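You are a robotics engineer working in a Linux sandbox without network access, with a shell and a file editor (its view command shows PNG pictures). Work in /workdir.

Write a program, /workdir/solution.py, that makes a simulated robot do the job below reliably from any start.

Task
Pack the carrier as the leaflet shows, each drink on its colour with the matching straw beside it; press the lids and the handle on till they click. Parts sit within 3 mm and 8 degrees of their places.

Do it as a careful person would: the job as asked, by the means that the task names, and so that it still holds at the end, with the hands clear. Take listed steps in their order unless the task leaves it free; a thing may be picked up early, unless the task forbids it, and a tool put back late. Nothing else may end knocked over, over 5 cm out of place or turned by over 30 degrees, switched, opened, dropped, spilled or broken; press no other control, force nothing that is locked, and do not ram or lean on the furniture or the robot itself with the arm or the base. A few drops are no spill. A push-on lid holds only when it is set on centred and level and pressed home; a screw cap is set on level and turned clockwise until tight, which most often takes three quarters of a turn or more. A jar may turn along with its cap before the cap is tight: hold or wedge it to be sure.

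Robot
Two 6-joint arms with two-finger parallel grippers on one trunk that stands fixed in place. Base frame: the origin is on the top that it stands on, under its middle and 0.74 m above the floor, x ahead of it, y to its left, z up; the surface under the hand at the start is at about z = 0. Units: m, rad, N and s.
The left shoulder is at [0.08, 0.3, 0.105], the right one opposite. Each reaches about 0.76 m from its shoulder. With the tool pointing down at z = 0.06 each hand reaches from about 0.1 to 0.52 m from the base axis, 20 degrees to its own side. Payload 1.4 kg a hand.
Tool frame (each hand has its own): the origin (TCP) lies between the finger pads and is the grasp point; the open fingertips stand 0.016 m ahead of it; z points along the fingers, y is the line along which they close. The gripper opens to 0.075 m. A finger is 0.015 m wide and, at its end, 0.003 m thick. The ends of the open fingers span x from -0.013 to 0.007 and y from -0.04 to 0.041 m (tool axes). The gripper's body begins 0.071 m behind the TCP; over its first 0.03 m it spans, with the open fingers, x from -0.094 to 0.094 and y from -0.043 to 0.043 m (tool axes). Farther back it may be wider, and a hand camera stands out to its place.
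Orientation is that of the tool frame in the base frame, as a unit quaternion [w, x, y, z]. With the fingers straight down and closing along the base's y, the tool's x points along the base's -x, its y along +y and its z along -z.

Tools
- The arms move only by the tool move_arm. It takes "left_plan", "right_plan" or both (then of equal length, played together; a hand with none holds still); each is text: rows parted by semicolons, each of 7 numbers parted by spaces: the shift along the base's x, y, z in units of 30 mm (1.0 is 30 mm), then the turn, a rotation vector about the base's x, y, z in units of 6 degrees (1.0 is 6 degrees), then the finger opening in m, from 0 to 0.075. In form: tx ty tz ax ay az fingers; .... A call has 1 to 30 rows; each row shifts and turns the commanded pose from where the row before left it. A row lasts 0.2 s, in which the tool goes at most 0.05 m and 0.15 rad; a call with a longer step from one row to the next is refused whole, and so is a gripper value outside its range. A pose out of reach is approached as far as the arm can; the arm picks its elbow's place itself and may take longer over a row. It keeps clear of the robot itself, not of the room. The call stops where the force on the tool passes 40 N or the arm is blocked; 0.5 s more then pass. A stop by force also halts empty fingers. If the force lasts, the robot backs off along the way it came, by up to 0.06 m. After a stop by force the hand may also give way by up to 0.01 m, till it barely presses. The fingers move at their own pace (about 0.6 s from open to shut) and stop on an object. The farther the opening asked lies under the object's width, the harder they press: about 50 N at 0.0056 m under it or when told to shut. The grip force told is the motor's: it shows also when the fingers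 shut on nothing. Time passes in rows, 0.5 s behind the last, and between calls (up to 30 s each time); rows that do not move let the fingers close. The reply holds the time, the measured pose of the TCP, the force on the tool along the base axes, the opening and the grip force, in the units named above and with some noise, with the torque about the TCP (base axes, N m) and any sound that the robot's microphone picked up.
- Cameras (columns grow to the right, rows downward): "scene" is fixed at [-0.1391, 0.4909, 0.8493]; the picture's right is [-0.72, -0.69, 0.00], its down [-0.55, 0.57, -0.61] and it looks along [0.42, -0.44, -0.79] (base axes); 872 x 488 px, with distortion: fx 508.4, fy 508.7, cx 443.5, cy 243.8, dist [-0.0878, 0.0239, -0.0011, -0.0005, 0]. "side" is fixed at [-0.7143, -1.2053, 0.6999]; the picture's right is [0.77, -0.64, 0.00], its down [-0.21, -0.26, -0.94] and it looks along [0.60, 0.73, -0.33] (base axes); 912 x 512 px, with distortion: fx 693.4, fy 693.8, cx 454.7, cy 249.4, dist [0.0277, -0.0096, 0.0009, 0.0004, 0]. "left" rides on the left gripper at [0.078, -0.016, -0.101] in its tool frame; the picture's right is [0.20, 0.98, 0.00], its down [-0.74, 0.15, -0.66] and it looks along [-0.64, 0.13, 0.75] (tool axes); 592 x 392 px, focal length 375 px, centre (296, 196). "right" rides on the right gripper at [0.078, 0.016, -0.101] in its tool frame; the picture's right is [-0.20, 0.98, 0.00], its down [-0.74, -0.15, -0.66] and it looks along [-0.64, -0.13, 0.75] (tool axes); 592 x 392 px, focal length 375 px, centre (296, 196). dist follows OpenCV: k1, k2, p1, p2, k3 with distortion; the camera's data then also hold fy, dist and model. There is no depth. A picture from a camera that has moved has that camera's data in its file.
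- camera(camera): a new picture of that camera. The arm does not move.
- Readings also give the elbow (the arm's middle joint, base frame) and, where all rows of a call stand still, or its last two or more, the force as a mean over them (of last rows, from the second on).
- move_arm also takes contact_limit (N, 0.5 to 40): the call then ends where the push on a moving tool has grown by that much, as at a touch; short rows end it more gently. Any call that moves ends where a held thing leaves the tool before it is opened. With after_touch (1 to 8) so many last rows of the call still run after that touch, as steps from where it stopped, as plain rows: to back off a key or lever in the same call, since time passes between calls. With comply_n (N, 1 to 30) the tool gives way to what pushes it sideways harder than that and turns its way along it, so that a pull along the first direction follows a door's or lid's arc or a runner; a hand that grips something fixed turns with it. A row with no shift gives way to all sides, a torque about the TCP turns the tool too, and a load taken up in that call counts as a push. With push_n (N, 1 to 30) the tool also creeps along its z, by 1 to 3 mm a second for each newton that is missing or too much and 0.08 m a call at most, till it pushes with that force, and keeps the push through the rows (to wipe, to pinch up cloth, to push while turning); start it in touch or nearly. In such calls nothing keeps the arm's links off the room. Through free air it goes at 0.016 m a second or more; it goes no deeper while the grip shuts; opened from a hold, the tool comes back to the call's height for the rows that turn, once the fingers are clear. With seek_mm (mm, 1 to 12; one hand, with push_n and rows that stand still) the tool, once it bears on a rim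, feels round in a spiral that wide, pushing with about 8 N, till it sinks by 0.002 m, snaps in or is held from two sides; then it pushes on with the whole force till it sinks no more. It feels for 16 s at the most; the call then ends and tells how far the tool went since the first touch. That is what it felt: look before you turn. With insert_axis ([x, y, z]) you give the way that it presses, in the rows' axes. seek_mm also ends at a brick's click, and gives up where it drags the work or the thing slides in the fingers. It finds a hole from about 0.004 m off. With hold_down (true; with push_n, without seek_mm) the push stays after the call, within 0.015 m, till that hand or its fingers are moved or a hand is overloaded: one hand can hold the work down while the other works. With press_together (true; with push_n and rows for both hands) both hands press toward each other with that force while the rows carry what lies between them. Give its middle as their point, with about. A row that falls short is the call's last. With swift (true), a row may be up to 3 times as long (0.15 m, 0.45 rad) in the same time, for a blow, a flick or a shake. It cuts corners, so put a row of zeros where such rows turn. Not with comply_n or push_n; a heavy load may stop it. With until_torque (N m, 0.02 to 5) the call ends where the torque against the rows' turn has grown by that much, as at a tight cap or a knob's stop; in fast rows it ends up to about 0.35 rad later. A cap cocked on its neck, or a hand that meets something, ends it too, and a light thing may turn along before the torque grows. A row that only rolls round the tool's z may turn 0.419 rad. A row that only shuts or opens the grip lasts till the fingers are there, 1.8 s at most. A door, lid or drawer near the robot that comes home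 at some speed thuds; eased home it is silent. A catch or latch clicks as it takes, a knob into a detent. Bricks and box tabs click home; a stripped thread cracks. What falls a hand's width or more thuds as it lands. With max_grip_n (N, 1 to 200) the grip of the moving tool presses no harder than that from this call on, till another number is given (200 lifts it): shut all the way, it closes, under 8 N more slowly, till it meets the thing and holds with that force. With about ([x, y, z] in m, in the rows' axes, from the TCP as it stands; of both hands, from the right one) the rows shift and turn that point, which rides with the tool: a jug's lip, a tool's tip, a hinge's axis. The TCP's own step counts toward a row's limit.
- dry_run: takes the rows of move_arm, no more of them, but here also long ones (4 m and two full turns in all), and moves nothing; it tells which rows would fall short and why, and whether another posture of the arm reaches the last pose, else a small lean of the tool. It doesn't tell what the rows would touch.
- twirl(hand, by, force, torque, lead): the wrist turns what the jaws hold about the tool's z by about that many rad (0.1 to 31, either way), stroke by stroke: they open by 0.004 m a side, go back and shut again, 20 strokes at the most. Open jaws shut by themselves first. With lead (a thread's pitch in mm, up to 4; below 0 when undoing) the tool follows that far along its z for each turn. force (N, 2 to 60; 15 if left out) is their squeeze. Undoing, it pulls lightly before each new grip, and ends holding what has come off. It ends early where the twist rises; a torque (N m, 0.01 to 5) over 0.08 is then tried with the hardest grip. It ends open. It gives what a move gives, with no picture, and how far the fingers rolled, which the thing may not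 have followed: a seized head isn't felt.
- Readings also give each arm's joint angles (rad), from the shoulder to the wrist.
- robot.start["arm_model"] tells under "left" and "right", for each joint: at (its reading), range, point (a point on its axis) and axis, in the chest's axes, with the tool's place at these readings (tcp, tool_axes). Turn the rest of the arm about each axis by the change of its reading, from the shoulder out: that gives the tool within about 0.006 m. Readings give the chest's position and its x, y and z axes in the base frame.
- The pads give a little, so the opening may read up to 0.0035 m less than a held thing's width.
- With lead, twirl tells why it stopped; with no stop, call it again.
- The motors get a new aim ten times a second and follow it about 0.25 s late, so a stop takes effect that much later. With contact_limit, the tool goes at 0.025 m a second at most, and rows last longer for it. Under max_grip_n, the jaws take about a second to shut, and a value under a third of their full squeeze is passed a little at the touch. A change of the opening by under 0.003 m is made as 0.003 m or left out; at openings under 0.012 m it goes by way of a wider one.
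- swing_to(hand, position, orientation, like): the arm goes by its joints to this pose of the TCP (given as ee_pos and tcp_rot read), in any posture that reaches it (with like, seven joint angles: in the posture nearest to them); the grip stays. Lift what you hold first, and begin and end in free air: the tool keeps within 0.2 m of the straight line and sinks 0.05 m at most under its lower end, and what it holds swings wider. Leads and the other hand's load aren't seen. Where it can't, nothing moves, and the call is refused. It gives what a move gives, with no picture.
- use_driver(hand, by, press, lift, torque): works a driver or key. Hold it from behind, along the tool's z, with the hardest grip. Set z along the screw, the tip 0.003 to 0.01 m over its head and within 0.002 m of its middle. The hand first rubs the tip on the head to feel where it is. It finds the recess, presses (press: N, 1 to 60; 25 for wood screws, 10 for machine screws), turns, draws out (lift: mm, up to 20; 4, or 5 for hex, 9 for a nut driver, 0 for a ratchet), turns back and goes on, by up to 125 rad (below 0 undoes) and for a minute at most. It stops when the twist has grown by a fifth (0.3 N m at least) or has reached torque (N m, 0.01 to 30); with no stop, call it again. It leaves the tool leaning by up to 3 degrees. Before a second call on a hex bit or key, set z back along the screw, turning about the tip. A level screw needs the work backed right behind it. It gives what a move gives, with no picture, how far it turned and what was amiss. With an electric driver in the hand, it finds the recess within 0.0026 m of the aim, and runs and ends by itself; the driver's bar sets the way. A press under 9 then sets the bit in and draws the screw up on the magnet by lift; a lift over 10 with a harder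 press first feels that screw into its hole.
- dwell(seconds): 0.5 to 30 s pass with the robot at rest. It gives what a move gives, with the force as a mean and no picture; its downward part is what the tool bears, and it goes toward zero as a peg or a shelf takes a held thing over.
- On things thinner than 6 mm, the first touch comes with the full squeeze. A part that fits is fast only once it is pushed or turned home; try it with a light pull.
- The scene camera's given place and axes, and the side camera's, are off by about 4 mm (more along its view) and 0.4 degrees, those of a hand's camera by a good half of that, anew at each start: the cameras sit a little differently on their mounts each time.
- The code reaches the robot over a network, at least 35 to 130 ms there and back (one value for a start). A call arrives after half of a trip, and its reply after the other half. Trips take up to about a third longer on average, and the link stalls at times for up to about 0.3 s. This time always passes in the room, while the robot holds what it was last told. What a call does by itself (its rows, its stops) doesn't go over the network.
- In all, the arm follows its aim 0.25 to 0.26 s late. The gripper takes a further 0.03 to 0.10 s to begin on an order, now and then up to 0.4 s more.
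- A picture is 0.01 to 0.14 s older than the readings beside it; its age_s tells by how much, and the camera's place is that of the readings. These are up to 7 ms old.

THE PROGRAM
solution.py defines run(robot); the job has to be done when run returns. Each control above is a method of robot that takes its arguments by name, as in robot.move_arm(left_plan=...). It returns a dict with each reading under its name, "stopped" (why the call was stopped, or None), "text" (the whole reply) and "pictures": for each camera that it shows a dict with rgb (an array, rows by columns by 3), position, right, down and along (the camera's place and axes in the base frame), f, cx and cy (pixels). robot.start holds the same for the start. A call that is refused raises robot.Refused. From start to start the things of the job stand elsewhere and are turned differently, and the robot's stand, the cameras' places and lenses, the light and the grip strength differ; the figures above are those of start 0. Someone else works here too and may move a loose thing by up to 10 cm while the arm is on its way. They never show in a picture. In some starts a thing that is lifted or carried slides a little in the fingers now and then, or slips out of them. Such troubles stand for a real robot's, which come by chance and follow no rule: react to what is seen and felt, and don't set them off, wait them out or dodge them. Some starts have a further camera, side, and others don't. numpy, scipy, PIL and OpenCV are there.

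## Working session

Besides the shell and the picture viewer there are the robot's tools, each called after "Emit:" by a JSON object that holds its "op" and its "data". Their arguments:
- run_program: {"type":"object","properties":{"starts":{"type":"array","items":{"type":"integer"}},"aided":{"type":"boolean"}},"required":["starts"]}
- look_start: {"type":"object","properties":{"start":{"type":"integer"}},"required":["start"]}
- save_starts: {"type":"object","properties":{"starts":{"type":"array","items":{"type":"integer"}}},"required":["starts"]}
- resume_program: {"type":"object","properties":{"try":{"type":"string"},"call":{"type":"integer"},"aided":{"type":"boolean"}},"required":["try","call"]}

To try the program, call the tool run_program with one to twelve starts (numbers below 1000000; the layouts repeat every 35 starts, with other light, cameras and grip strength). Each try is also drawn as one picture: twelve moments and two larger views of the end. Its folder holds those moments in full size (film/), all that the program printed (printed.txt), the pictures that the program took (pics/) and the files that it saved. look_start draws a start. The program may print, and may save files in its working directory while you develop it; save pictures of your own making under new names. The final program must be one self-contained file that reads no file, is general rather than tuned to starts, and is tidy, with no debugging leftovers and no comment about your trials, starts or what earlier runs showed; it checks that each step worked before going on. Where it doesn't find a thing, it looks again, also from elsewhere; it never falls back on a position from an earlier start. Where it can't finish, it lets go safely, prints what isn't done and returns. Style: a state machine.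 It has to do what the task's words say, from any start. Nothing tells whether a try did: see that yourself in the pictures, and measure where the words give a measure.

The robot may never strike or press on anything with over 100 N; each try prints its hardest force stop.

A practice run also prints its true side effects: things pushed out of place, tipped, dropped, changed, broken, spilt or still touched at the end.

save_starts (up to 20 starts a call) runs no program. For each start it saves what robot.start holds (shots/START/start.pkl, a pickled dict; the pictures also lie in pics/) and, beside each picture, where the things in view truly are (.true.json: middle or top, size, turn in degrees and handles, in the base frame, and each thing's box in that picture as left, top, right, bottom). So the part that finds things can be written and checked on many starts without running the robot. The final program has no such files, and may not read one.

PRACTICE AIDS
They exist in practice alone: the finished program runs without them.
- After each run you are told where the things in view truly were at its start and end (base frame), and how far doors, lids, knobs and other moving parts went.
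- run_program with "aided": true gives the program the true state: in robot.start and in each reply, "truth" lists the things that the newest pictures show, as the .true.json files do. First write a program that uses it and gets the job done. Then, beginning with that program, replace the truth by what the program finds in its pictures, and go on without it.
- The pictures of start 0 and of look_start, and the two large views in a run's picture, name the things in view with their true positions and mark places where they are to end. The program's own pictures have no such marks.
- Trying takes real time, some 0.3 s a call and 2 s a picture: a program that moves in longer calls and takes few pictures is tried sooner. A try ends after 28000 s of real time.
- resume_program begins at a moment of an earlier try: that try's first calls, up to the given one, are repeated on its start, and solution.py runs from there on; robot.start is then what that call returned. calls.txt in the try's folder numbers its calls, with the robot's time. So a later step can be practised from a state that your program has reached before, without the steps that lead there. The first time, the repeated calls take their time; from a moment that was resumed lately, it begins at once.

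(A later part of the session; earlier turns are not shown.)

```bash
cd /workdir && sed -n 790,1140p solution.py
```

```text
    slot: np.ndarray = None
    parent: object = None
    local: np.ndarray = None
    in_stand: bool = False
    seats: list = field(default_factory=list)    # where it may belong
    home: Seat = None                            # where it was first taken from
    sightings: int = 0
    missing: bool = False
    dropped: bool = False
    seen_at: int = -1
    vain_looks: int = 0

    @property
    def found(self):
        return self.sightings >= 2 and not self.missing or isinstance(self.parent, Arm)

    @property
    def solids(self):
        return self.kind.solids + self.kind.stand * self.in_stand


def link_spheres(q):
    """Centres of the spheres that cover an arm up to its hand."""
    _, axes, places = forward(q)
    root, shoulder, elbow, bend, swivel, _ = np.moveaxis(places, -2, 0)
    stretches = ((root - 0.08 * UP, root, 3), (shoulder, elbow, 7), (elbow, bend, 8), (bend, swivel + 0.04 * axes[..., 4, :], 3), (swivel, swivel, 1))
    return np.concatenate([np.linspace(*stretch, axis=-2) for stretch in stretches], -2)


def hand_bodies(side, opening):
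    """The hand's solids with their poses in the tool frame. Its own camera sees the first five."""
    slides = {sign: pose(sign * opening / 2 * Y_AXIS) for sign in FINGERS}
    return ([(solid, slides[sign]) for sign in FINGERS for solid in FINGERS[sign]] + [(solid, np.eye(4)) for solid in PALMS[side]]
            + [(HEELS[sign], slides[sign]) for sign in HEELS])


def table_spread(where, shift_mm, turn_deg):
    """Covariance of a part's twist, from deviations along the table's axes."""
    to_part = adjoint(pose(turn=-twist_of(where)[3:]))
    return to_part @ spread(shift_mm, turn_deg) @ to_part.T


BALL = block((-36,) * 3, (36,) * 3, 35.9)
OPEN_FINGERS = Kind("fingers", [Solid(apply(where, solid.corners) / MM, "grey") for solid, where in hand_bodies("left", OPEN)[:4]])


class Belief:
    """An iterated Kalman filter over both arms' calibration and all parts' poses."""

    def __init__(self, arms, things):
        self.arms, self.things = arms, things
        self.carrier = next(thing for thing in things if thing.kind is CARRIER)
        self.slots = {arm: np.arange(30) + 30 * k for k, arm in enumerate(arms)}
        for k, thing in enumerate(things):
            thing.slot = np.arange(6) + 30 * len(arms) + 6 * k
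        self.state, deviations = np.c_[np.tile(ARM_PRIOR, len(arms)), np.zeros((2, 6 * len(things)))]
        self.covariance = np.diag(deviations ** 2)
        self.last_joints = {arm: arm.q for arm in arms}
        self.carrier_views = dict.fromkeys(arms, 0)
        self.finger_views = dict.fromkeys(arms, 0)
        self.empty_stands = []
        self.looks = 0
        self.heed = []      # parts that are checked for small shifts in every picture

    def part(self, arm, group):
        return self.state[self.slots[arm][group]]

    def joint_error(self, arm, q):
        return self.part(arm, OFFSET) + self.part(arm, WOBBLE) + self.part(arm, SAG) * weight_torque(q)

    def joints(self, arm):
        """The arm's true joint angles."""
        return arm.q + self.joint_error(arm, arm.q) + BACKLASH * np.tanh((arm.aim - arm.q) / 0.004)

    def readings(self, arm, q):
        """What the arm reads at true joint angles."""
        return q - self.joint_error(arm, q - self.joint_error(arm, q))

    def base(self, arm):
        return pose(arm.base) @ step(self.part(arm, BASE))

    def where(self, node):
        """The pose of the table (None), an arm's tool, a seat or a part."""
        if isinstance(node, Seat):
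            return self.where(node.host) @ node.local
        if isinstance(node, Arm):
            return self.base(node) @ forward(self.joints(node))[0]
        return np.eye(4) if node is None else self.where(node.parent) @ node.local @ step(self.state[node.slot])

    def camera(self, arm):
        return self.where(arm) @ arm.mount @ step(self.part(arm, MOUNT))

    def rates(self, node):
        """The twist, in the table's frame, that each number of the state gives a node."""
        if isinstance(node, Thing):
            result = self.rates(node.parent)
            result[:, node.slot] = step_rates(self.where(node.parent) @ node.local, self.state[node.slot])
            return result
        result = np.zeros((6, len(self.state)))
        if node is not None:
            _, axes, places = forward(self.joints(node))
            screws = adjoint(self.base(node)) @ np.c_[np.cross(places, axes), axes].T
            result[:, self.slots[node][:24]] = np.c_[screws, screws * weight_torque(node.q), screws, step_rates(pose(node.base), self.part(node, BASE))]
        return result

    def relative(self, arm, node):
        """A node's pose in an arm's camera, and how the state moves it there."""
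        where, camera = self.where(node), self.camera(arm)
        rates = self.rates(node) - self.rates(arm)
        rates[:, self.slots[arm][MOUNT]] -= step_rates(self.where(arm) @ arm.mount, self.part(arm, MOUNT))
        return inverse(camera) @ where, adjoint(inverse(where)) @ rates

    def doubt(self, thing, other):
        """Standard deviations of a part's pose relative to another node, in the part's own frame."""
        rates = adjoint(inverse(self.where(thing))) @ (self.rates(thing) - self.rates(other))
        return np.sqrt(np.diag(rates @ self.covariance @ rates.T).clip(0))

    def put(self, thing, parent, local, covariance):
        thing.parent, thing.local, thing.missing = parent, local, False
        self.state[thing.slot] = self.covariance[thing.slot] = self.covariance[:, thing.slot] = 0
        self.loosen(thing, covariance)

    def loosen(self, thing, covariance):
        self.covariance[np.ix_(thing.slot, thing.slot)] += covariance

    def take(self, thing, arm, grip):
        """Makes a part ride on a tool whose pads have just centred it and turned it square."""
        local = inverse(self.where(arm)) @ self.where(thing)
        across = unit(local[1, :3] * ([1, 1, 0] if thing.kind.round and not grip.axis[2] else grip.axis ** 2))
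        point = apply(local, np.multiply([grip.point], MM))[0]
        local = pose(point * [1, 0, 1]) @ pose(turn=np.cross(local[:3, :3] @ across, Y_AXIS)) @ pose(-point) @ local
        to_part = adjoint(inverse(local))
        self.put(thing, arm, local, to_part @ spread((1.0, 0.4, 1.0), (0.6, 1.2, 0.6)) @ to_part.T)

    def lose(self, thing):
        """Notes that a part has fallen, somewhere under where it was."""
        self.put(thing, None, pose(self.where(thing)[:3, 3] * [1, 1, 0]), spread(30, 0))
        thing.missing = thing.dropped = True

    def leave_stand(self, thing):
        if thing.home is None:
            thing.home = Seat(None, self.where(thing), thing.kind.depth if thing.in_stand else FLAT_DEPTH)
        self.empty_stands += [(solid, self.where(thing)) for solid in thing.kind.stand * thing.in_stand]
        thing.in_stand = False

    def feel_rim(self, thing, seat):
        """Takes in that a held part which didn't go in bears on its seat's rim, and may have turned in the fingers."""
        to_part = adjoint(inverse(thing.local))
        self.loosen(thing, to_part @ spread(0, (0, 1.0, 0)) @ to_part.T)
        rates = (adjoint(inverse(self.where(thing))) @ (self.rates(thing) - self.rates(seat.host)))[2]
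        miss = seat.depth - self.offset(thing, seat)[1]
        if abs(miss) < 3.5 * MM:
            gain = self.covariance @ rates / (rates @ self.covariance @ rates + (0.4 * MM) ** 2)
            self.state += gain * miss
            self.covariance -= np.outer(gain, rates @ self.covariance)

    def give(self, thing, seat):
        """Leaves a part that has been let go in a seat."""
        turn = inverse(self.where(seat)) @ self.where(thing)
        self.put(thing, seat.host, seat.local @ about(UP, np.pi * (turn[0, 0] < 0)), self.seat_play(thing) * (1 if seat.host else 9))

    @staticmethod
    def seat_play(thing):
        return spread((0.7, 0.7, 0.3), (0.4, 0.4, 0 if thing.kind.round else 0.5))

    def offset(self, thing, seat):
        """How a part lies off a seat: sideways, upward and tilted."""
        here, there = self.where(thing), self.where(seat)
        shift = here[:3, 3] - there[:3, 3]
        return norm(shift[:2]), shift[2], np.arccos(min(1, here[:3, 2] @ there[:3, 2]))

    def lies(self, thing):
        return self.where(thing)[2, 2] < 0.7

    def known(self):
        return [thing for thing in self.things if thing.local is not None]

    def bodies(self, without=(), eye=None):
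        """Everything that can hide something, as (solid, pose)."""
        result = list(self.empty_stands)
        for thing in self.known():
            if thing not in without and not (thing.missing and thing.parent is None):
                where = self.where(thing)
                result += [(solid, where) for solid in thing.solids]
        for arm in self.arms:
            if arm not in without:
                tool = self.where(arm)
                result += [(solid, tool @ where) for solid, where in hand_bodies(arm.side, arm.opening)[:5 if arm is eye else None]]
                if arm is not eye:
                    result += [(BALL, where) for where in self.base(arm) @ pose(link_spheres(self.joints(arm)))]
        return result

    def slacks(self, thing):
        """The ways in which a part may have been shifted unnoticed: a covariance, and the support under which it is tried."""
        if isinstance(thing.parent, Arm):
            to_part, upward = adjoint(inverse(thing.local)), np.r_[self.where(thing)[2, :3], 0, 0, 0]
            sliding, turning = np.outer(upward, upward) * (12 * MM) ** 2, to_part @ spread((3.5, 0.7, 3.5), (1.5, 6, 1.5)) @ to_part.T
            return [(sliding + 0.06 * turning, np.inf), (turning, np.inf), (sliding + 6 * turning, 0.7)]
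        if thing.parent is not None:
            slack = spread((2, 2, 4), (4, 4, 0 if thing.kind.round else 3))
            return [(slack, 0.7), (9 * slack, 0.6)]
        tilt = 1.0 if thing.in_stand else 0.0
        turn = 2 if thing.kind is CARRIER else 0 if thing.kind.round and not self.lies(thing) else 6
        slack = table_spread(thing.local, (5, 5, 0), (tilt, tilt, turn))
        return [(slack, np.inf if thing in self.heed else 0.75), (9 * slack, 0.7)]

    def fit(self, view, arm, thing, bodies, slack=0):
        expected, rates = self.relative(arm, thing)
        covariance = rates @ self.covariance @ rates.T + PICTURE_NOISE + slack
        return match(view, thing.solids, thing.kind.rims, expected, covariance, bodies, rough=thing is not self.carrier)

    def evidence(self, arm, thing, found, slack):
        """The log likelihood of a match, but for a constant, if the part may have shifted by `slack`."""
        expected, rates = self.relative(arm, thing)
        covariance = rates @ self.covariance @ rates.T + slack
        pull = found.pull + found.information @ twist_of(inverse(expected) @ found.where)
        blend = np.eye(6) + found.information @ covariance
        return 0.5 * pull @ covariance @ np.linalg.solve(blend, pull) - 0.5 * np.linalg.slogdet(blend)[1]

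    def absorb(self, arm, node, found):
        """Takes a match into the state."""
        start = self.state.copy()
        for _ in range(3):
            expected, rates = self.relative(arm, node)
            pull = found.pull + found.information @ (twist_of(inverse(expected) @ found.where) + rates @ (self.state - start))
            gain = self.covariance @ rates.T @ inverse(np.eye(6) + found.information @ rates @ self.covariance @ rates.T)
            self.state = start + gain @ pull
        self.covariance -= gain @ found.information @ rates @ self.covariance
        self.covariance = (self.covariance + self.covariance.T) / 2

    def travel(self, arm):
        """Forgets the posture-bound joint errors as far as the arm has moved."""
        keep = np.exp(-np.abs(arm.q - self.last_joints[arm]).max() / 0.5 - 0.03)
        slots = self.slots[arm][WOBBLE]
        self.last_joints[arm] = arm.q
        self.state[slots] *= keep
        self.covariance[slots] *= keep
        self.covariance[:, slots] *= keep
        self.covariance[slots, slots] += (1 - keep ** 2) * ARM_PRIOR[1, WOBBLE] ** 2

    def sight_fingers(self, view, arm):
        expected, rates = self.relative(arm, arm)
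        palm = [(PALMS[arm.side][0], expected)]
        found = match(view, OPEN_FINGERS.solids, {}, expected, rates @ self.covariance @ rates.T + PICTURE_NOISE, palm)
        if found and found.support > 0.55:
            self.absorb(arm, arm, found)
            self.finger_views[arm] += 1

    def seen_from(self, arm, without):
        to_camera = inverse(self.camera(arm))
        return [(solid, to_camera @ where) for solid, where in self.bodies(without, arm)]

    def sees(self, arm, view, points):
        """Which points of the table's frame the picture just taken shows well."""
        points = apply(inverse(self.camera(arm)), points)
        return view.shows(points, 30) & (norm(points, axis=1) < 0.5) & ~hidden(points, self.seen_from(arm, self.things), 8 * MM)

    def sight(self, view, arm, thing):
        """Checks a known part against a picture."""
        anchor = apply(inverse(self.camera(arm)) @ self.where(thing), thing.kind.solids[0].skin)
        if not view.shows(anchor, -30).any() or anchor[:, 2].min() > 0.65:
            return
        bodies = self.seen_from(arm, [thing])
        found = unshifted = self.fit(view, arm, thing, bodies)
        if found is None:
            return
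        checked, shift = thing in self.heed or thing.parent is None, 0
        for slack, tried_under in self.slacks(thing) * checked:
            shifted = found.support < tried_under and self.fit(view, arm, thing, bodies, slack)
            if shifted and shifted.merit > 10 and shifted.support > max(0.78, unshifted.support - 0.02 if found is unshifted else found.support + 0.04):
                gain = self.evidence(arm, thing, shifted, slack) - self.evidence(arm, thing, shifted, 0)
                if gain > max(3, 9 - 40 * (shifted.support - unshifted.support)):
                    found, shift = shifted, slack
        self.loosen(thing, shift)
        if found.support > 0.68 if thing.found else convincing(view, thing.kind, found, bodies):
            self.absorb(arm, thing, found)
            self.count_sighting(arm, thing)
        elif checked and found.count > 40 and found.support < (0.75 if not thing.found else 0.45 if thing.parent else 0.55):
            covered = thing.parent is not None and any(other.parent is thing and not other.missing for other in self.things)
            thing.missing = not isinstance(thing.parent, Arm) and not covered

    def count_sighting(self, arm, thing):
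        thing.sightings, thing.missing, thing.seen_at = thing.sightings + 1, False, self.looks
        self.carrier_views[arm] += thing is self.carrier

    def guesses(self, view, arm, thing, riders):
        """Where a picture suggests that a part is, as (parent, pose in it, covariance before the match, covariance after it)."""
        for seat in thing.seats * (thing.home is not None):
            if seat.host.found and not any(other.parent is seat.host and seat in other.seats for other in self.things if other is not thing):
                yield seat.host, seat.local, 4 * self.seat_play(thing), 4 * self.seat_play(thing)
        taken = np.zeros(view.size[::-1], np.float32)
        for solid, where in self.seen_from(arm, riders + [self.carrier]):
            corners = apply(where, solid.corners)
            if corners[:, 2].min() > 0.01:
                cv2.fillConvexPoly(taken, cv2.convexHull(np.rint(view.project(corners)).astype(np.int32)), 1.0)
        loose = thing is not self.carrier
        tilt = 10 if thing.dropped else 2.2 if thing.kind.stand else 0.3 * loose
        turn = 6 if thing is self.carrier else 0 if thing.kind.round else 13
        height = (6 if thing.dropped else 2 if thing.sightings else 0.7) * loose
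        for guess in likely_poses(view, self.camera(arm), thing.kind, pose(TRAY * MM * UP * loose), taken):
            yield None, guess, spread((14, 14, height), (tilt, tilt, turn)), spread((26, 26, height), (tilt, tilt, 2 * turn))
        if thing.dropped and thing.kind.topples:
            for guess in likely_poses(view, self.camera(arm), thing.kind, pose(TRAY * MM * UP) @ thing.kind.fallen, taken):
                yield None, guess, table_spread(guess, (14, 14, 4), (4, 4, 8)), table_spread(guess, (26, 26, 6), (6, 6, 16))

    def search(self, view, arm, thing):
        """Looks all over a picture for a part whose place isn't known."""
        riders = [other for other in self.known() if other is thing or self.rides_on(other, thing)]
        bodies = self.seen_from(arm, riders)
        before = thing.parent, thing.local, thing.in_stand, thing.missing, self.state.copy(), self.covariance.copy()
        best, best_merit = None, 9
        for parent, local, narrow, wide in list(self.guesses(view, arm, thing, riders)):
            self.put(thing, parent, local, narrow)
            thing.in_stand = bool(thing.kind.stand) and thing.home is None and not self.lies(thing)
            found = self.fit(view, arm, thing, bodies)
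            if found and found.merit > best_merit and convincing(view, thing.kind, found, bodies):
                best, best_merit = (parent, local, wide, found), found.merit
        if best:
            self.put(thing, *best[:3])
            self.absorb(arm, thing, best[3])
            thing.sightings = 0
            self.count_sighting(arm, thing)
        else:
            thing.parent, thing.local, thing.in_stand, thing.missing, self.state, self.covariance = before

    def rides_on(self, thing, other):
        return isinstance(thing.parent, Thing) and (thing.parent is other or self.rides_on(thing.parent, other))

    def look(self, arm):
        """Takes a picture with an arm's camera and learns all it can from it."""
        view = View(arm.shoot())
        self.looks += 1
        self.travel(arm)
        if arm.opening > OPEN - 0.5 * MM and self.finger_views[arm] < 3:
            self.sight_fingers(view, arm)
        if self.carrier.local is not None:
            self.sight(view, arm, self.carrier)
        if self.carrier.local is None or self.carrier.missing:
            self.search(view, arm, self.carrier)
        if self.carrier_views[arm]:
            for thing in self.known():
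                if thing is not self.carrier:
                    self.sight(view, arm, thing)
            for thing in self.things:
                if thing is not self.carrier and (thing.local is None or thing.missing):
                    self.search(view, arm, thing)
        return view


# ---------------------------------------------------------------- planning
```

```bash
cd /workdir && sed -n 1140,1580p solution.py
```

```text
LEAFLET_FOOT, LEAFLET_LEAN, BACK_WALL = 0.515, 30 * DEG, 0.70
TALLEST = 0.16
STRAIGHTEST_ELBOW = 0.44
CAMERA_KEEP_OFF, WRIST_KEEP_OFF = 0.078, 0.025      # from the axes of the upper arm and of the base
JOINT_WEIGHTS = np.array([0.35, 0.35, 0.35, 0.2, 0.2, 0.12])
BACK_OFF, JAW_ROOM = 0.06, 0.02
HOVER = 0.014       # over a seat's rim at the end of a carry
PARKED = {"left": np.array([55, -20, 95, 45, 0, 0]) * DEG, "right": np.array([-55, -20, 95, 45, 0, 0]) * DEG}


def room_gap(points):
    """Distance from the leaflet, which leans behind the work, and from the wall."""
    x, z = points[..., 0], points[..., 2]
    return np.minimum((LEAFLET_FOOT - x) * np.cos(LEAFLET_LEAN) + z * np.sin(LEAFLET_LEAN), BACK_WALL - x)


def spheres(centres, radii):
    """Points on the skin of spheres."""
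    ways = unit(BALL.skin[::3])
    return (centres[:, None] + np.reshape(radii, (-1, 1, 1)) * ways).reshape(-1, 3)


class Space:
    """What one arm has to keep clear of, as things stand; an arm that is ignored counts as parked.
    On its ways it also keeps over `floor`, and leaves room for the held part to droop."""

    def __init__(self, belief, arm, opening, held=None, ignore=(), floor=0.0, droop=0.0, ground=TRAY * MM):
        self.belief, self.arm, self.floor = belief, arm, floor
        self.base = belief.base(arm)
        self.limits = arm.limits + belief.part(arm, OFFSET)
        self.limits[0, 2] = STRAIGHTEST_ELBOW
        self.bodies = hand_bodies(arm.side, opening)
        self.held = None if held is None else inverse(belief.where(arm)) @ belief.where(held)
        self.max_tilt = held.kind.max_tilt if held else np.pi
        if held:
            self.bodies += [(solid, self.held) for solid in held.kind.solids]
            self.bodies += [(held.kind.solids[0], self.held @ pose(-droop * UP))] * (droop > 0)
        corners = [apply(local, solid.corners[::len(solid.corners) // 30 + 1]) for solid, local in self.bodies]
        self.corners = np.vstack(corners)
        self.table = np.repeat([0.02 if solid in PALMS[arm.side] else ground for solid, _ in self.bodies], [len(part) for part in corners])
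        large = [spheres(np.linspace((0, 0, 0), (0, 0, 0.6), 25), 0.04), spheres(np.linspace(arm.base - 0.08 * UP, arm.base + 0.04 * UP, 4), 0.063)]
        small = [apply(where, solid.skin) for solid, where in belief.empty_stands]
        for thing in belief.known():
            if thing is not held and thing.parent is not arm:
                solids = thing.kind.stand * thing.in_stand if thing in ignore else thing.solids
                small += [apply(belief.where(thing), solid.skin) for solid in solids]
        for other in belief.arms:
            if other is not arm:
                q = PARKED[other.side] if other in ignore else belief.joints(other)
                large.append(spheres(apply(belief.base(other), link_spheres(q)), LINK_RADII + 0.02))
                large += [apply(belief.base(other) @ forward(q)[0] @ where, solid.skin + 0.02 * unit(solid.skin - solid.middle))
                          for solid, where in hand_bodies(other.side, other.opening)]
        small, large = np.vstack([np.zeros((1, 3)), *small]), np.vstack(large)
        points = np.vstack([small[thinned(small, 7 * MM)], large[thinned(large, 20 * MM)]])
        self.obstacles = cKDTree(points[points[:, 2] > 0.012])

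    def joints(self, tools):
        return backward(inverse(self.base) @ tools)

    def tools(self, q):
        return self.base @ forward(q)[0]

    def play(self, q):
        """Distance from the nearest joint limit; negative out of reach."""
        return np.nan_to_num(np.minimum(q - self.limits[0], self.limits[1] - q).min(-1), nan=-1.0)

    def height(self, q):
        """The height of the lowest point of the hand and its load."""
        return apply(self.tools(q), self.corners)[..., 2].min(-1)

    def own_gap(self, q):
        """Distance from the postures in which the robot falls short: the hand's camera at the upper arm, or the wrist over the base."""
        tools, _, places = forward(self.belief.readings(self.arm, q))
        shoulder, elbow, swivel = places[:, 1], places[:, 2], places[:, 4]
        camera = norm(np.linspace(shoulder, elbow, 14, axis=1) - apply(tools, self.arm.mount[None, :3, 3]), axis=2).min(1)
        return np.minimum(camera - CAMERA_KEEP_OFF, (swivel * unit(shoulder)).sum(1) - WRIST_KEEP_OFF)

    def clearance(self, q, far=0.025):
        """Distance from the nearest obstacle, up to `far`, for a list of postures."""
        if len(q) > 200:
            return np.concatenate([self.clearance(q[k:k + 200], far) for k in range(0, len(q), 200)])
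        tools, links = self.tools(q), apply(self.base, link_spheres(q))[:, 7:]
        gaps = self.obstacles.query(links, distance_upper_bound=LINK_RADII.max() + far)[0]
        result = (np.minimum(np.minimum(gaps, room_gap(links)), links[..., 2]) - LINK_RADII[7:]).min(1, initial=far)
        corners = apply(tools, self.corners)
        result = np.min([result, self.own_gap(q), np.minimum(corners[..., 2] - self.table, room_gap(corners)).min(1)], axis=0)
        for solid, local in self.bodies:
            where = tools @ local
            middles = cKDTree(apply(where, solid.middle[None])[:, 0])
            pairs = middles.sparse_distance_matrix(self.obstacles, solid.radius + far, output_type="ndarray")
            rows = pairs["i"]
            points = np.einsum("ni,nij->nj", self.obstacles.data[pairs["j"]] - where[rows, :3, 3], where[rows, :3, :3])
            near = (np.abs(points - solid.middle) < np.ptp(solid.corners, axis=0) / 2 + far).all(1)
            np.minimum.at(result, rows[near], solid.gap(points[near]))
        return result

    def effort(self, tools, least=2.5 * MM):
        """The cost of passing through poses (..., stage, 4, 4); infinite where one is out of reach or too tight."""
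        q = self.joints(tools)
        play = self.play(q).min(-1)
        usable = play > 0.05
        gap = np.full(play.shape, -1.0)
        if usable.any():
            gap[usable] = self.clearance(q[usable].reshape(-1, 6), 0.016).reshape(usable.sum(), -1).min(1)
        strain = np.nan_to_num(0.3 * q[..., 0, 4] ** 2 + 0.08 * q[..., 0, 5] ** 2 + 2 * (0.9 - q[..., 2].min(-1)).clip(0) ** 2)
        return np.where(gap > least, 3 * (1 - gap / 0.016).clip(0) ** 2 + 2 * (1 - play / 0.2).clip(0) ** 2 + strain, np.inf)

    def levelled(self, q):
        """The postures, changed where need be so that a part that is held upright isn't tilted too far."""
        if self.held is None or (self.belief.where(self.arm) @ self.held)[2, 2] < np.cos(self.max_tilt + 20 * DEG):
            return q
        parts = self.tools(q) @ self.held
        excess = (np.arccos(parts[:, 2, 2].clip(-1, 1)) - 0.6 * self.max_tilt).clip(0)
        parts[:, :3, :3] = pose(turn=unit(np.cross(parts[:, :3, 2], UP)) * excess[:, None])[:, :3, :3] @ parts[:, :3, :3]
        return self.joints(parts @ inverse(self.held))

    def route(self, start, goal):
        """Via points from one posture to another, with as wide a margin as can be found; None if there is no way."""
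        if self.play(goal) < 0 or self.clearance(goal[None])[0] < 0:
            return None
        for margin, rounds in ((0.022, 4), (0.014, 5), (0.008, 8)):
            via = Road(self, np.array([start, goal]), margin).search(rounds)
            if via is not None:
                return via
        return None

    def viewpoints(self, targets, weights, distances, shuns=None):
        """Postures from which the camera sees much of the weighted target points, best first."""
        count, weights = 12000, weights / weights.sum()
        aims = targets[RANDOM.choice(len(targets), count, p=weights)]
        height, bearing = RANDOM.uniform(20 * DEG, 88 * DEG, count), RANDOM.uniform(0, 2 * np.pi, count)
        along = -np.c_[np.cos(height) * np.cos(bearing), np.cos(height) * np.sin(bearing), np.sin(height)]
        right = unit(np.cross(along, RANDOM.normal(size=(count, 3))))
        cameras = frame(right, np.cross(along, right), along, aims - along * RANDOM.uniform(*distances, (count, 1))) @ about(X_AXIS, -12 * DEG)
        q = self.joints(cameras @ inverse(self.arm.mount))
        usable = np.nonzero((self.play(q) > 0.1) & (np.abs(q[:, 4]) < 1.0) & (np.abs(q[:, 0]) < 1.7))[0]
        usable = usable[self.height(q[usable]) > self.floor + 0.02][:600]
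        if not len(usable):
            return []
        usable = usable[self.clearance(q[usable]) > 0.024]
        q, cameras = q[usable], cameras[usable]
        seen = apply(inverse(cameras), targets)
        across, down = np.moveaxis(seen[..., :2] / seen[..., 2:].clip(0.01), -1, 0)
        framed = (np.abs(across) < 0.7) & (down > -0.45) & ((down < -0.17) | (np.abs(across) < 0.2) & (down < 0.3))
        framed &= norm(seen, axis=2) < 1.3 * distances[1]
        worth = 1 / (1 + norm((q - self.belief.joints(self.arm)) * JOINT_WEIGHTS, axis=1))
        if shuns is not None:
            worth *= 0.3 + norm(np.cross(unit(targets.mean(0) - cameras[:, :3, 3]), shuns), axis=1) ** 2
        best = np.argsort(-(framed @ weights) * worth)[:25]
        bodies = self.belief.bodies([self.arm])
        shown = np.array([(framed[k] & ~hidden(targets + 0.02 * unit(cameras[k, :3, 3] - targets), bodies, 0.0, eye=cameras[k, :3, 3])) @ weights
                          for k in best])
        return [(shown[k] * worth[best[k]], q[best[k]]) for k in np.argsort(-shown * worth[best]) if shown[k] > 0]


def joint_distance(a, b):
    return norm((a - b) * JOINT_WEIGHTS, axis=-1)


class Road:
    """The search for a way between two postures: a tree grows from each end, mostly upward, until the two can be joined.
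    The margin shrinks near an end that is itself tighter."""

    def __init__(self, space, ends, margin):
        self.space, self.ends, self.margin = space, ends, margin
        self.end_tools, self.end_gaps, self.end_heights = space.tools(ends), space.clearance(ends), space.height(ends)
        self.least_upright = -1.0
        if space.held is not None:
            tilt = np.arccos((self.end_tools @ space.held)[:, 2, 2].clip(-1, 1)).max()
            self.least_upright = np.cos(min(np.pi, max(space.max_tilt, tilt + 3 * DEG)))

    def free(self, q):
        tools = self.space.tools(q)
        away = norm(tools[:, None, :3, 3] - self.end_tools[:, :3, 3], axis=2) + 0.05 * norm(q[:, None] - self.ends, axis=2)
        needed = np.minimum(self.margin, (self.end_gaps - 2 * MM + 5 * self.margin * away).min(1))
        upright = self.space.held is None or (tools @ self.space.held)[:, 2, 2] >= self.least_upright
        high = self.space.height(q) >= np.minimum(self.space.floor, (self.end_heights - 3 * MM + 0.4 * away).min(1))
        return upright & high & (self.space.clearance(q, self.margin) >= needed)

    def open(self, starts, stops):
        """Which straight ways are free; checked ever more finely while they still seem so."""
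        result, pieces = np.ones(len(starts), bool), joint_distance(starts, stops) / 0.009
        for count in 2 ** np.arange(1, 9):
            rows = np.nonzero(result & (pieces > count / 2))[0]
            if len(rows):
                q = starts[rows, None] + (np.arange(1, count, 2) / count)[:, None] * (stops - starts)[rows, None]
                result[rows] = self.free(q.reshape(-1, 6)).reshape(len(rows), -1).all(1)
        return result

    def grow(self, paths, aim):
        """Adds paths that go one step farther than those there are."""
        parents = [paths[k] for k in RANDOM.integers(len(paths), size=150) * (RANDOM.random(150) < 0.8)]
        tips = np.array([path[-1] for path in parents])
        size, lift, share = RANDOM.random((3, len(tips), 1))
        q = tips + size * (RANDOM.normal(size=tips.shape) * 0.03 / JOINT_WEIGHTS - 0.6 * lift * np.eye(6)[1] + share ** 3 * (aim - tips))
        q = self.space.levelled(q)
        rows = np.nonzero(self.space.play(q) > min(0.04, self.space.play(self.ends).min()))[0]
        rows = rows[self.free(q[rows])][:40] if len(rows) else rows
        paths += [np.vstack([parents[k], q[k]]) for k in rows[self.open(tips[rows], q[rows])]]

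    def search(self, rounds):
        trees, tried = [[end[None]] for end in self.ends], np.zeros((1, 1), bool)
        for _ in range(rounds):
            out, back = (np.array([path[-1] for path in paths]) for paths in trees)
            costs = [np.array([(joint_distance(path[1:], path[:-1]) + 0.02).sum() for path in paths]) for paths in trees]
            totals = np.add.outer(*costs) + joint_distance(out[:, None], back)
            tried = np.pad(tried, [(0, len(out) - tried.shape[0]), (0, len(back) - tried.shape[1])])
            order = np.argsort(totals, axis=None)
            order = order[~tried.flat[order]]
            order = order[np.unique((np.linspace(0, 1, 120) ** 2 * (len(order) - 1)).astype(int))] if len(order) else order
            for first in range(0, len(order), 15):
                a, b = np.unravel_index(order[first:first + 15], totals.shape)
                tried[a, b] = True
                for k in np.nonzero(self.open(out[a], back[b]))[0]:
                    return self.shortened(np.vstack([trees[0][a[k]], trees[1][b[k]][::-1]]))
            for paths, aim in zip(trees, self.ends[::-1]):
                self.grow(paths, aim)
        return None

    def shortened(self, path):
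        """The via points that can't be left out."""
        via, here = [], 0
        while here < len(path) - 1:
            ahead = path[here + 2:]
            here += 1 + np.nonzero(np.r_[True, self.open(np.broadcast_to(path[here], ahead.shape), ahead)])[0][-1]
            via.append(path[here])
        return np.array(via)


def holds(kind, shallow):
    """All ways to hold a part: (tool pose in the part, grip, cost). Shallow ones keep the fingertips off the table under a fallen part."""
    result = []
    signs, backs = (1,) if kind.round else (1, -1), (0, 5, 8, 11, 13.5) if shallow else (0,)
    for grip, sign, angle, back in itertools.product(kind.grips, signs, np.arange(-180, 180, 7.5) * DEG, backs):
        y = sign * grip.axis
        z = -UP if abs(y[2]) < 0.5 else X_AXIS
        tool = frame(np.cross(y, z), y, z, np.multiply(grip.point, MM)) @ about(Y_AXIS, -angle) @ pose(-back * MM * UP)
        gaps = (solid.gap(apply(inverse(tool @ where), kind.skin)).min() for solid, where in hand_bodies("left", jaw_room(grip)))
        if tool[2, 2] < 0.2 and min(gaps) > 0.5 * MM:
            lean = np.arccos(-tool[2, 2])
            result.append((tool, grip, grip.cost + 0.4 * back + (lean / kind.easy_lean) ** 2 * (2 if tool[2, 0] > 0 else 1)))
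    return result


def jaw_room(grip):
    """The opening with which the fingers go round a part."""
    return min(OPEN, grip.width * MM + JAW_ROOM)


def spins(kind):
    return about(UP, np.arange(0, 360, 15 if kind.round else 180) * DEG)


def lift_height(thing):
    return 0.02 + thing.kind.droop + (thing.kind.depth if thing.kind.stand or isinstance(thing.parent, Thing) else 0.005)


def pick_stages(tools, lift):
    """The poses that a hand passes through to take a part at the tool poses given."""
    return np.stack([tools, tools @ pose(-BACK_OFF * UP), tools @ pose(-BACK_OFF / 2 * UP), pose(lift * UP) @ tools], -3)


@dataclass
class Plan:
    """Who takes a part, how (the tool's pose in the part's frame) and where to. With no grip, the shut fingers only press on it."""
    arm: Arm
    hold: np.ndarray
    grip: Grip
    goal: Seat

    @property
    def opening(self):
        return jaw_room(self.grip) if self.grip else 0.0


def best_push(belief, thing, seat, whim=0.0):
    """The most upright way to set the shut fingertips on top of a part; None if there is none."""
    tip, near, far = np.array(FINGER_CUTS[0][:3]) * MM
    leans = np.arange(-40, 41, 5) * DEG
    edges = np.outer(np.where(leans > 0, near, far), X_AXIS) + tip * UP
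    tools = pose(thing.kind.crown * UP) @ about(UP, np.arange(0, 360, 10) * DEG)[:, None] @ about(Y_AXIS, np.pi - leans) @ pose(-edges)
    stages = pose(np.outer([0, BACK_OFF / 2], UP)) @ (belief.where(thing) @ tools)[:, :, None]
    costs = np.array([Space(belief, arm, 0.0, ignore=[thing, *belief.arms]).effort(stages) for arm in belief.arms])
    costs += (leans / (20 * DEG)) ** 2 + whim * RANDOM.random(costs.shape)
    k, *tool = np.unravel_index(costs.argmin(), costs.shape)
    return Plan(belief.arms[k], tools[tuple(tool)], None, seat) if np.isfinite(costs.min()) else None


def free_spots(belief, thing):
    """Poses in which a part could stand on a tray, among the places that other parts have left."""
    places = np.array([other.home.local[:3, 3] for other in belief.things if other.home and not other.kind.stand]).reshape(-1, 3)
    first, second = np.nonzero(np.triu(norm(places[:, None] - places, axis=2) < 0.14))
    places = (places[first] + places[second]) / 2
    if not len(places):
        return np.zeros((0, 4, 4))
    turns = about(UP, np.arange(0, 180, 180 if thing.kind.round else 15) * DEG)
    spots = (pose(places[thinned(places, 0.02)])[:, None] @ turns).reshape(-1, 4, 4)
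    on_tray = cKDTree(places[:, :2]).query(apply(spots, thing.kind.foot)[..., :2])[0].max(1) < 0.034
    others = Space(belief, belief.arms[0], OPEN, ignore=[thing, *belief.arms]).obstacles
    return spots[on_tray & (others.query(apply(spots, thing.kind.skin))[0].min(1) > 0.02)]


def best_plan(belief, thing, seat, whim=0.0):
    """The best way to bring a part to its seat, or to a spot from which a better grip can; None if there is none.
    `whim` varies the choice."""
    kind = thing.kind
    choices = [(arm, *hold) for arm in belief.arms for hold in holds(kind, belief.lies(thing))]
    tools, dislike = (np.array([choice[column] for choice in choices]) for column in (1, 3))
    dislike = dislike + whim * RANDOM.random(len(choices))

    def efforts(poses, wanted, lift, room, ground=TRAY * MM):
        result = np.full((len(choices), len(poses)), np.inf)
        for arm, grip in itertools.product(belief.arms, kind.grips):
            rows = wanted & [choice[0] is arm and choice[2] is grip for choice in choices]
            if rows.any():
                space = Space(belief, arm, min(OPEN, grip.width * MM + room), ignore=[thing, *belief.arms], ground=ground)
                result[rows] = space.effort(pick_stages(poses @ tools[rows, None], lift))
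        return result

    everyone = np.ones(len(choices), bool)
    turns = spins(kind) if kind.round else np.eye(4)[None]
    lowest = apply(belief.where(thing), kind.skin)[:, 2].min()
    picks = efforts(belief.where(thing) @ turns, everyone, lift_height(thing), JAW_ROOM, lowest.clip(-TRAY * MM, TRAY * MM))
    takes = dislike + picks.min(1)
    puts = efforts(belief.where(seat) @ spins(kind), everyone, kind.depth + kind.droop + HOVER, JAW_ROOM / 2).min(1)
    totals, goals = (takes + puts)[:, None], [seat]
    detour, pardon = (30, 0) if kind.stand else (1.5, 0.7)     # a part that needs a stand is set down only if it must be
    spots = free_spots(belief, thing) if totals.min() > detour + 1 and thing.parent is None else []
    if len(spots):
        relays = efforts((spots[:, None] @ spins(kind)).reshape(-1, 4, 4), np.isfinite(takes) | np.isfinite(puts), lift_height(thing), JAW_ROOM)
        relays = relays.reshape(len(choices), len(spots), -1).min(2)
        totals = np.c_[totals, detour + (takes - pardon * dislike)[:, None] + relays + ((dislike + puts)[:, None] + relays).min(0)]
        goals += [Seat(None, spot, FLAT_DEPTH) for spot in spots]
    if not np.isfinite(totals).any():
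        return None
    row, column = np.unravel_index(totals.argmin(), totals.shape)
    return Plan(choices[row][0], turns[picks[row].argmin()] @ tools[row], choices[row][2], goals[column])


# ---------------------------------------------------------------- moving by the belief

FAST, LADEN, SLOW = 0.16, 0.11, 0.04
LANDING_NOISE = np.array([2.0, 2.5, 3.0, 3.0, 2.5, 2.5]) / 1000
SMALLEST_STEP = np.array([4, 4, 8, 6, 4, 4]) / 1000
JOINT_SETS = np.array(list(itertools.product((0, 1), repeat=6)))[1:]


def best_joint_steps(rates, error):
    """The joint steps that leave the least error, given that a joint can't step finely and lands roughly."""
    designs = rates * JOINT_SETS[:, None]
    steps = np.linalg.solve(designs.swapaxes(1, 2) @ designs + np.eye(6) / 0.03 ** 2, (error @ designs)[..., None])[..., 0]
    steps = np.sign(steps) * np.maximum(np.abs(steps), SMALLEST_STEP) * JOINT_SETS
    costs = ((steps @ rates.T - error) ** 2).sum(1) + JOINT_SETS @ (norm(rates, axis=0) * LANDING_NOISE) ** 2
    return steps[costs.argmin()]


class Pilot:
    """Moves the arms to true poses, as far as the belief knows them."""

    def __init__(self, belief):
        self.belief = belief
        self.floor = TALLEST      # ways are kept over this height

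    def load(self, arm):
        return next((thing for thing in self.belief.things if thing.parent is arm), None)

    def space(self, arm, droop=0.0):
        return Space(self.belief, arm, arm.opening, self.load(arm), floor=self.floor, droop=droop)

    def travel(self, arm, goal):
        """Goes to a posture round all obstacles. False if there is no way."""
        load = self.load(arm)
        route = self.space(arm, load.kind.droop if load else 0.0).route(self.belief.joints(arm), goal)
        for posture in [] if route is None else route:
            arm.follow([self.belief.readings(arm, posture)], LADEN if load else FAST)
        return route is not None

    def slide(self, arm, tool, speed=SLOW):
        """Moves the tool in a straight line to a pose, or as far as it reaches."""
        start = self.belief.where(arm)
        tools = start @ step(np.linspace(0, 1, 7)[1:, None] * twist_of(inverse(start) @ tool))
        path = backward(inverse(self.belief.base(arm)) @ tools)
        path = path[np.isfinite(path).all(1)]
        if len(path):
            arm.follow(self.belief.readings(arm, path), speed)

    def ease(self, arm, shift):
        """Shifts the tool by so much, or as far as the room round it doesn't get tighter."""
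        space = self.space(arm)
        q = space.joints(pose(np.linspace(0, 1, 25)[:, None] * shift) @ self.belief.where(arm))
        q = q[np.logical_and.accumulate(np.isfinite(q).all(1))]
        if len(q):
            gaps = space.clearance(q)
            with contextlib.suppress(FellShort):
                self.slide(arm, space.tools(q[np.logical_and.accumulate(gaps >= min(gaps[0] - 3 * MM, 2 * MM))][-1]))

    def levers(self, arm, point):
        """How each joint shifts a point of the tool and turns the tool, in the table's axes."""
        at = apply(self.belief.where(arm), np.array([point]))[0]
        return adjoint(pose(-at)) @ self.belief.rates(arm)[:, self.belief.slots[arm][OFFSET]]

    def dip(self, arm, point, depth):
        """Lowers a point of the tool by the shoulder alone. The other joints stay stuck, so it doesn't wander sideways."""
        arm.follow([arm.q - depth / self.levers(arm, point)[2, 1] * np.eye(6)[1]], SLOW / 2)

    def before_dip(self, arm, tool, point, depth):
        """The pose from which a dip of that depth ends at the tool pose given."""
        at, lever = pose(apply(tool, np.array([point]))[0]), self.levers(arm, point)[:, 1]
        return at @ step(depth * lever / lever[2]) @ inverse(at) @ tool

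    def error(self, arm, tool, point):
        """The shift of a point of the tool and the turn, in the table's axes, that lead to a pose."""
        now = self.belief.where(arm)
        return np.r_[((tool - now) @ [*point, 1])[:3], twist_of(tool @ inverse(now))[3:]]

    def settle(self, arm, tool, point, scale, tries=8):
        """Creeps until the error, multiplied by the matrix `scale`, is under one. Returns what is left of it."""
        for attempt in range(tries + 1):
            error = scale @ self.error(arm, tool, point)
            if norm(error) < 1 + 0.06 * attempt or attempt == tries:
                return norm(error)
            arm.creep(best_joint_steps(scale @ self.levers(arm, point), error))

    def strain(self, arm, point, force):
        """How far the joints' aims have to lead for a point of the tool to bear on something with a force (N, table's axes)."""
        return force @ self.levers(arm, point)[:3] / STIFFNESS

    def park(self, arm):
        return np.abs(self.belief.joints(arm) - PARKED[arm.side]).max() < 0.15 or self.travel(arm, PARKED[arm.side])

    def inspect(self, arms, targets, distances, weights=None, shuns=None):
        """Has the best placed of the arms look at the target points. Returns that arm and its picture, or None."""
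        weights = np.ones(len(targets)) if weights is None else weights
        choices = [(share, arm, q) for arm in arms for share, q in self.space(arm).viewpoints(targets, weights, distances, shuns)[:3]]
        for _, arm, q in sorted(choices, key=lambda choice: -choice[0]):
            if self.travel(arm, q):
                return arm, self.belief.look(arm)
        return None
```

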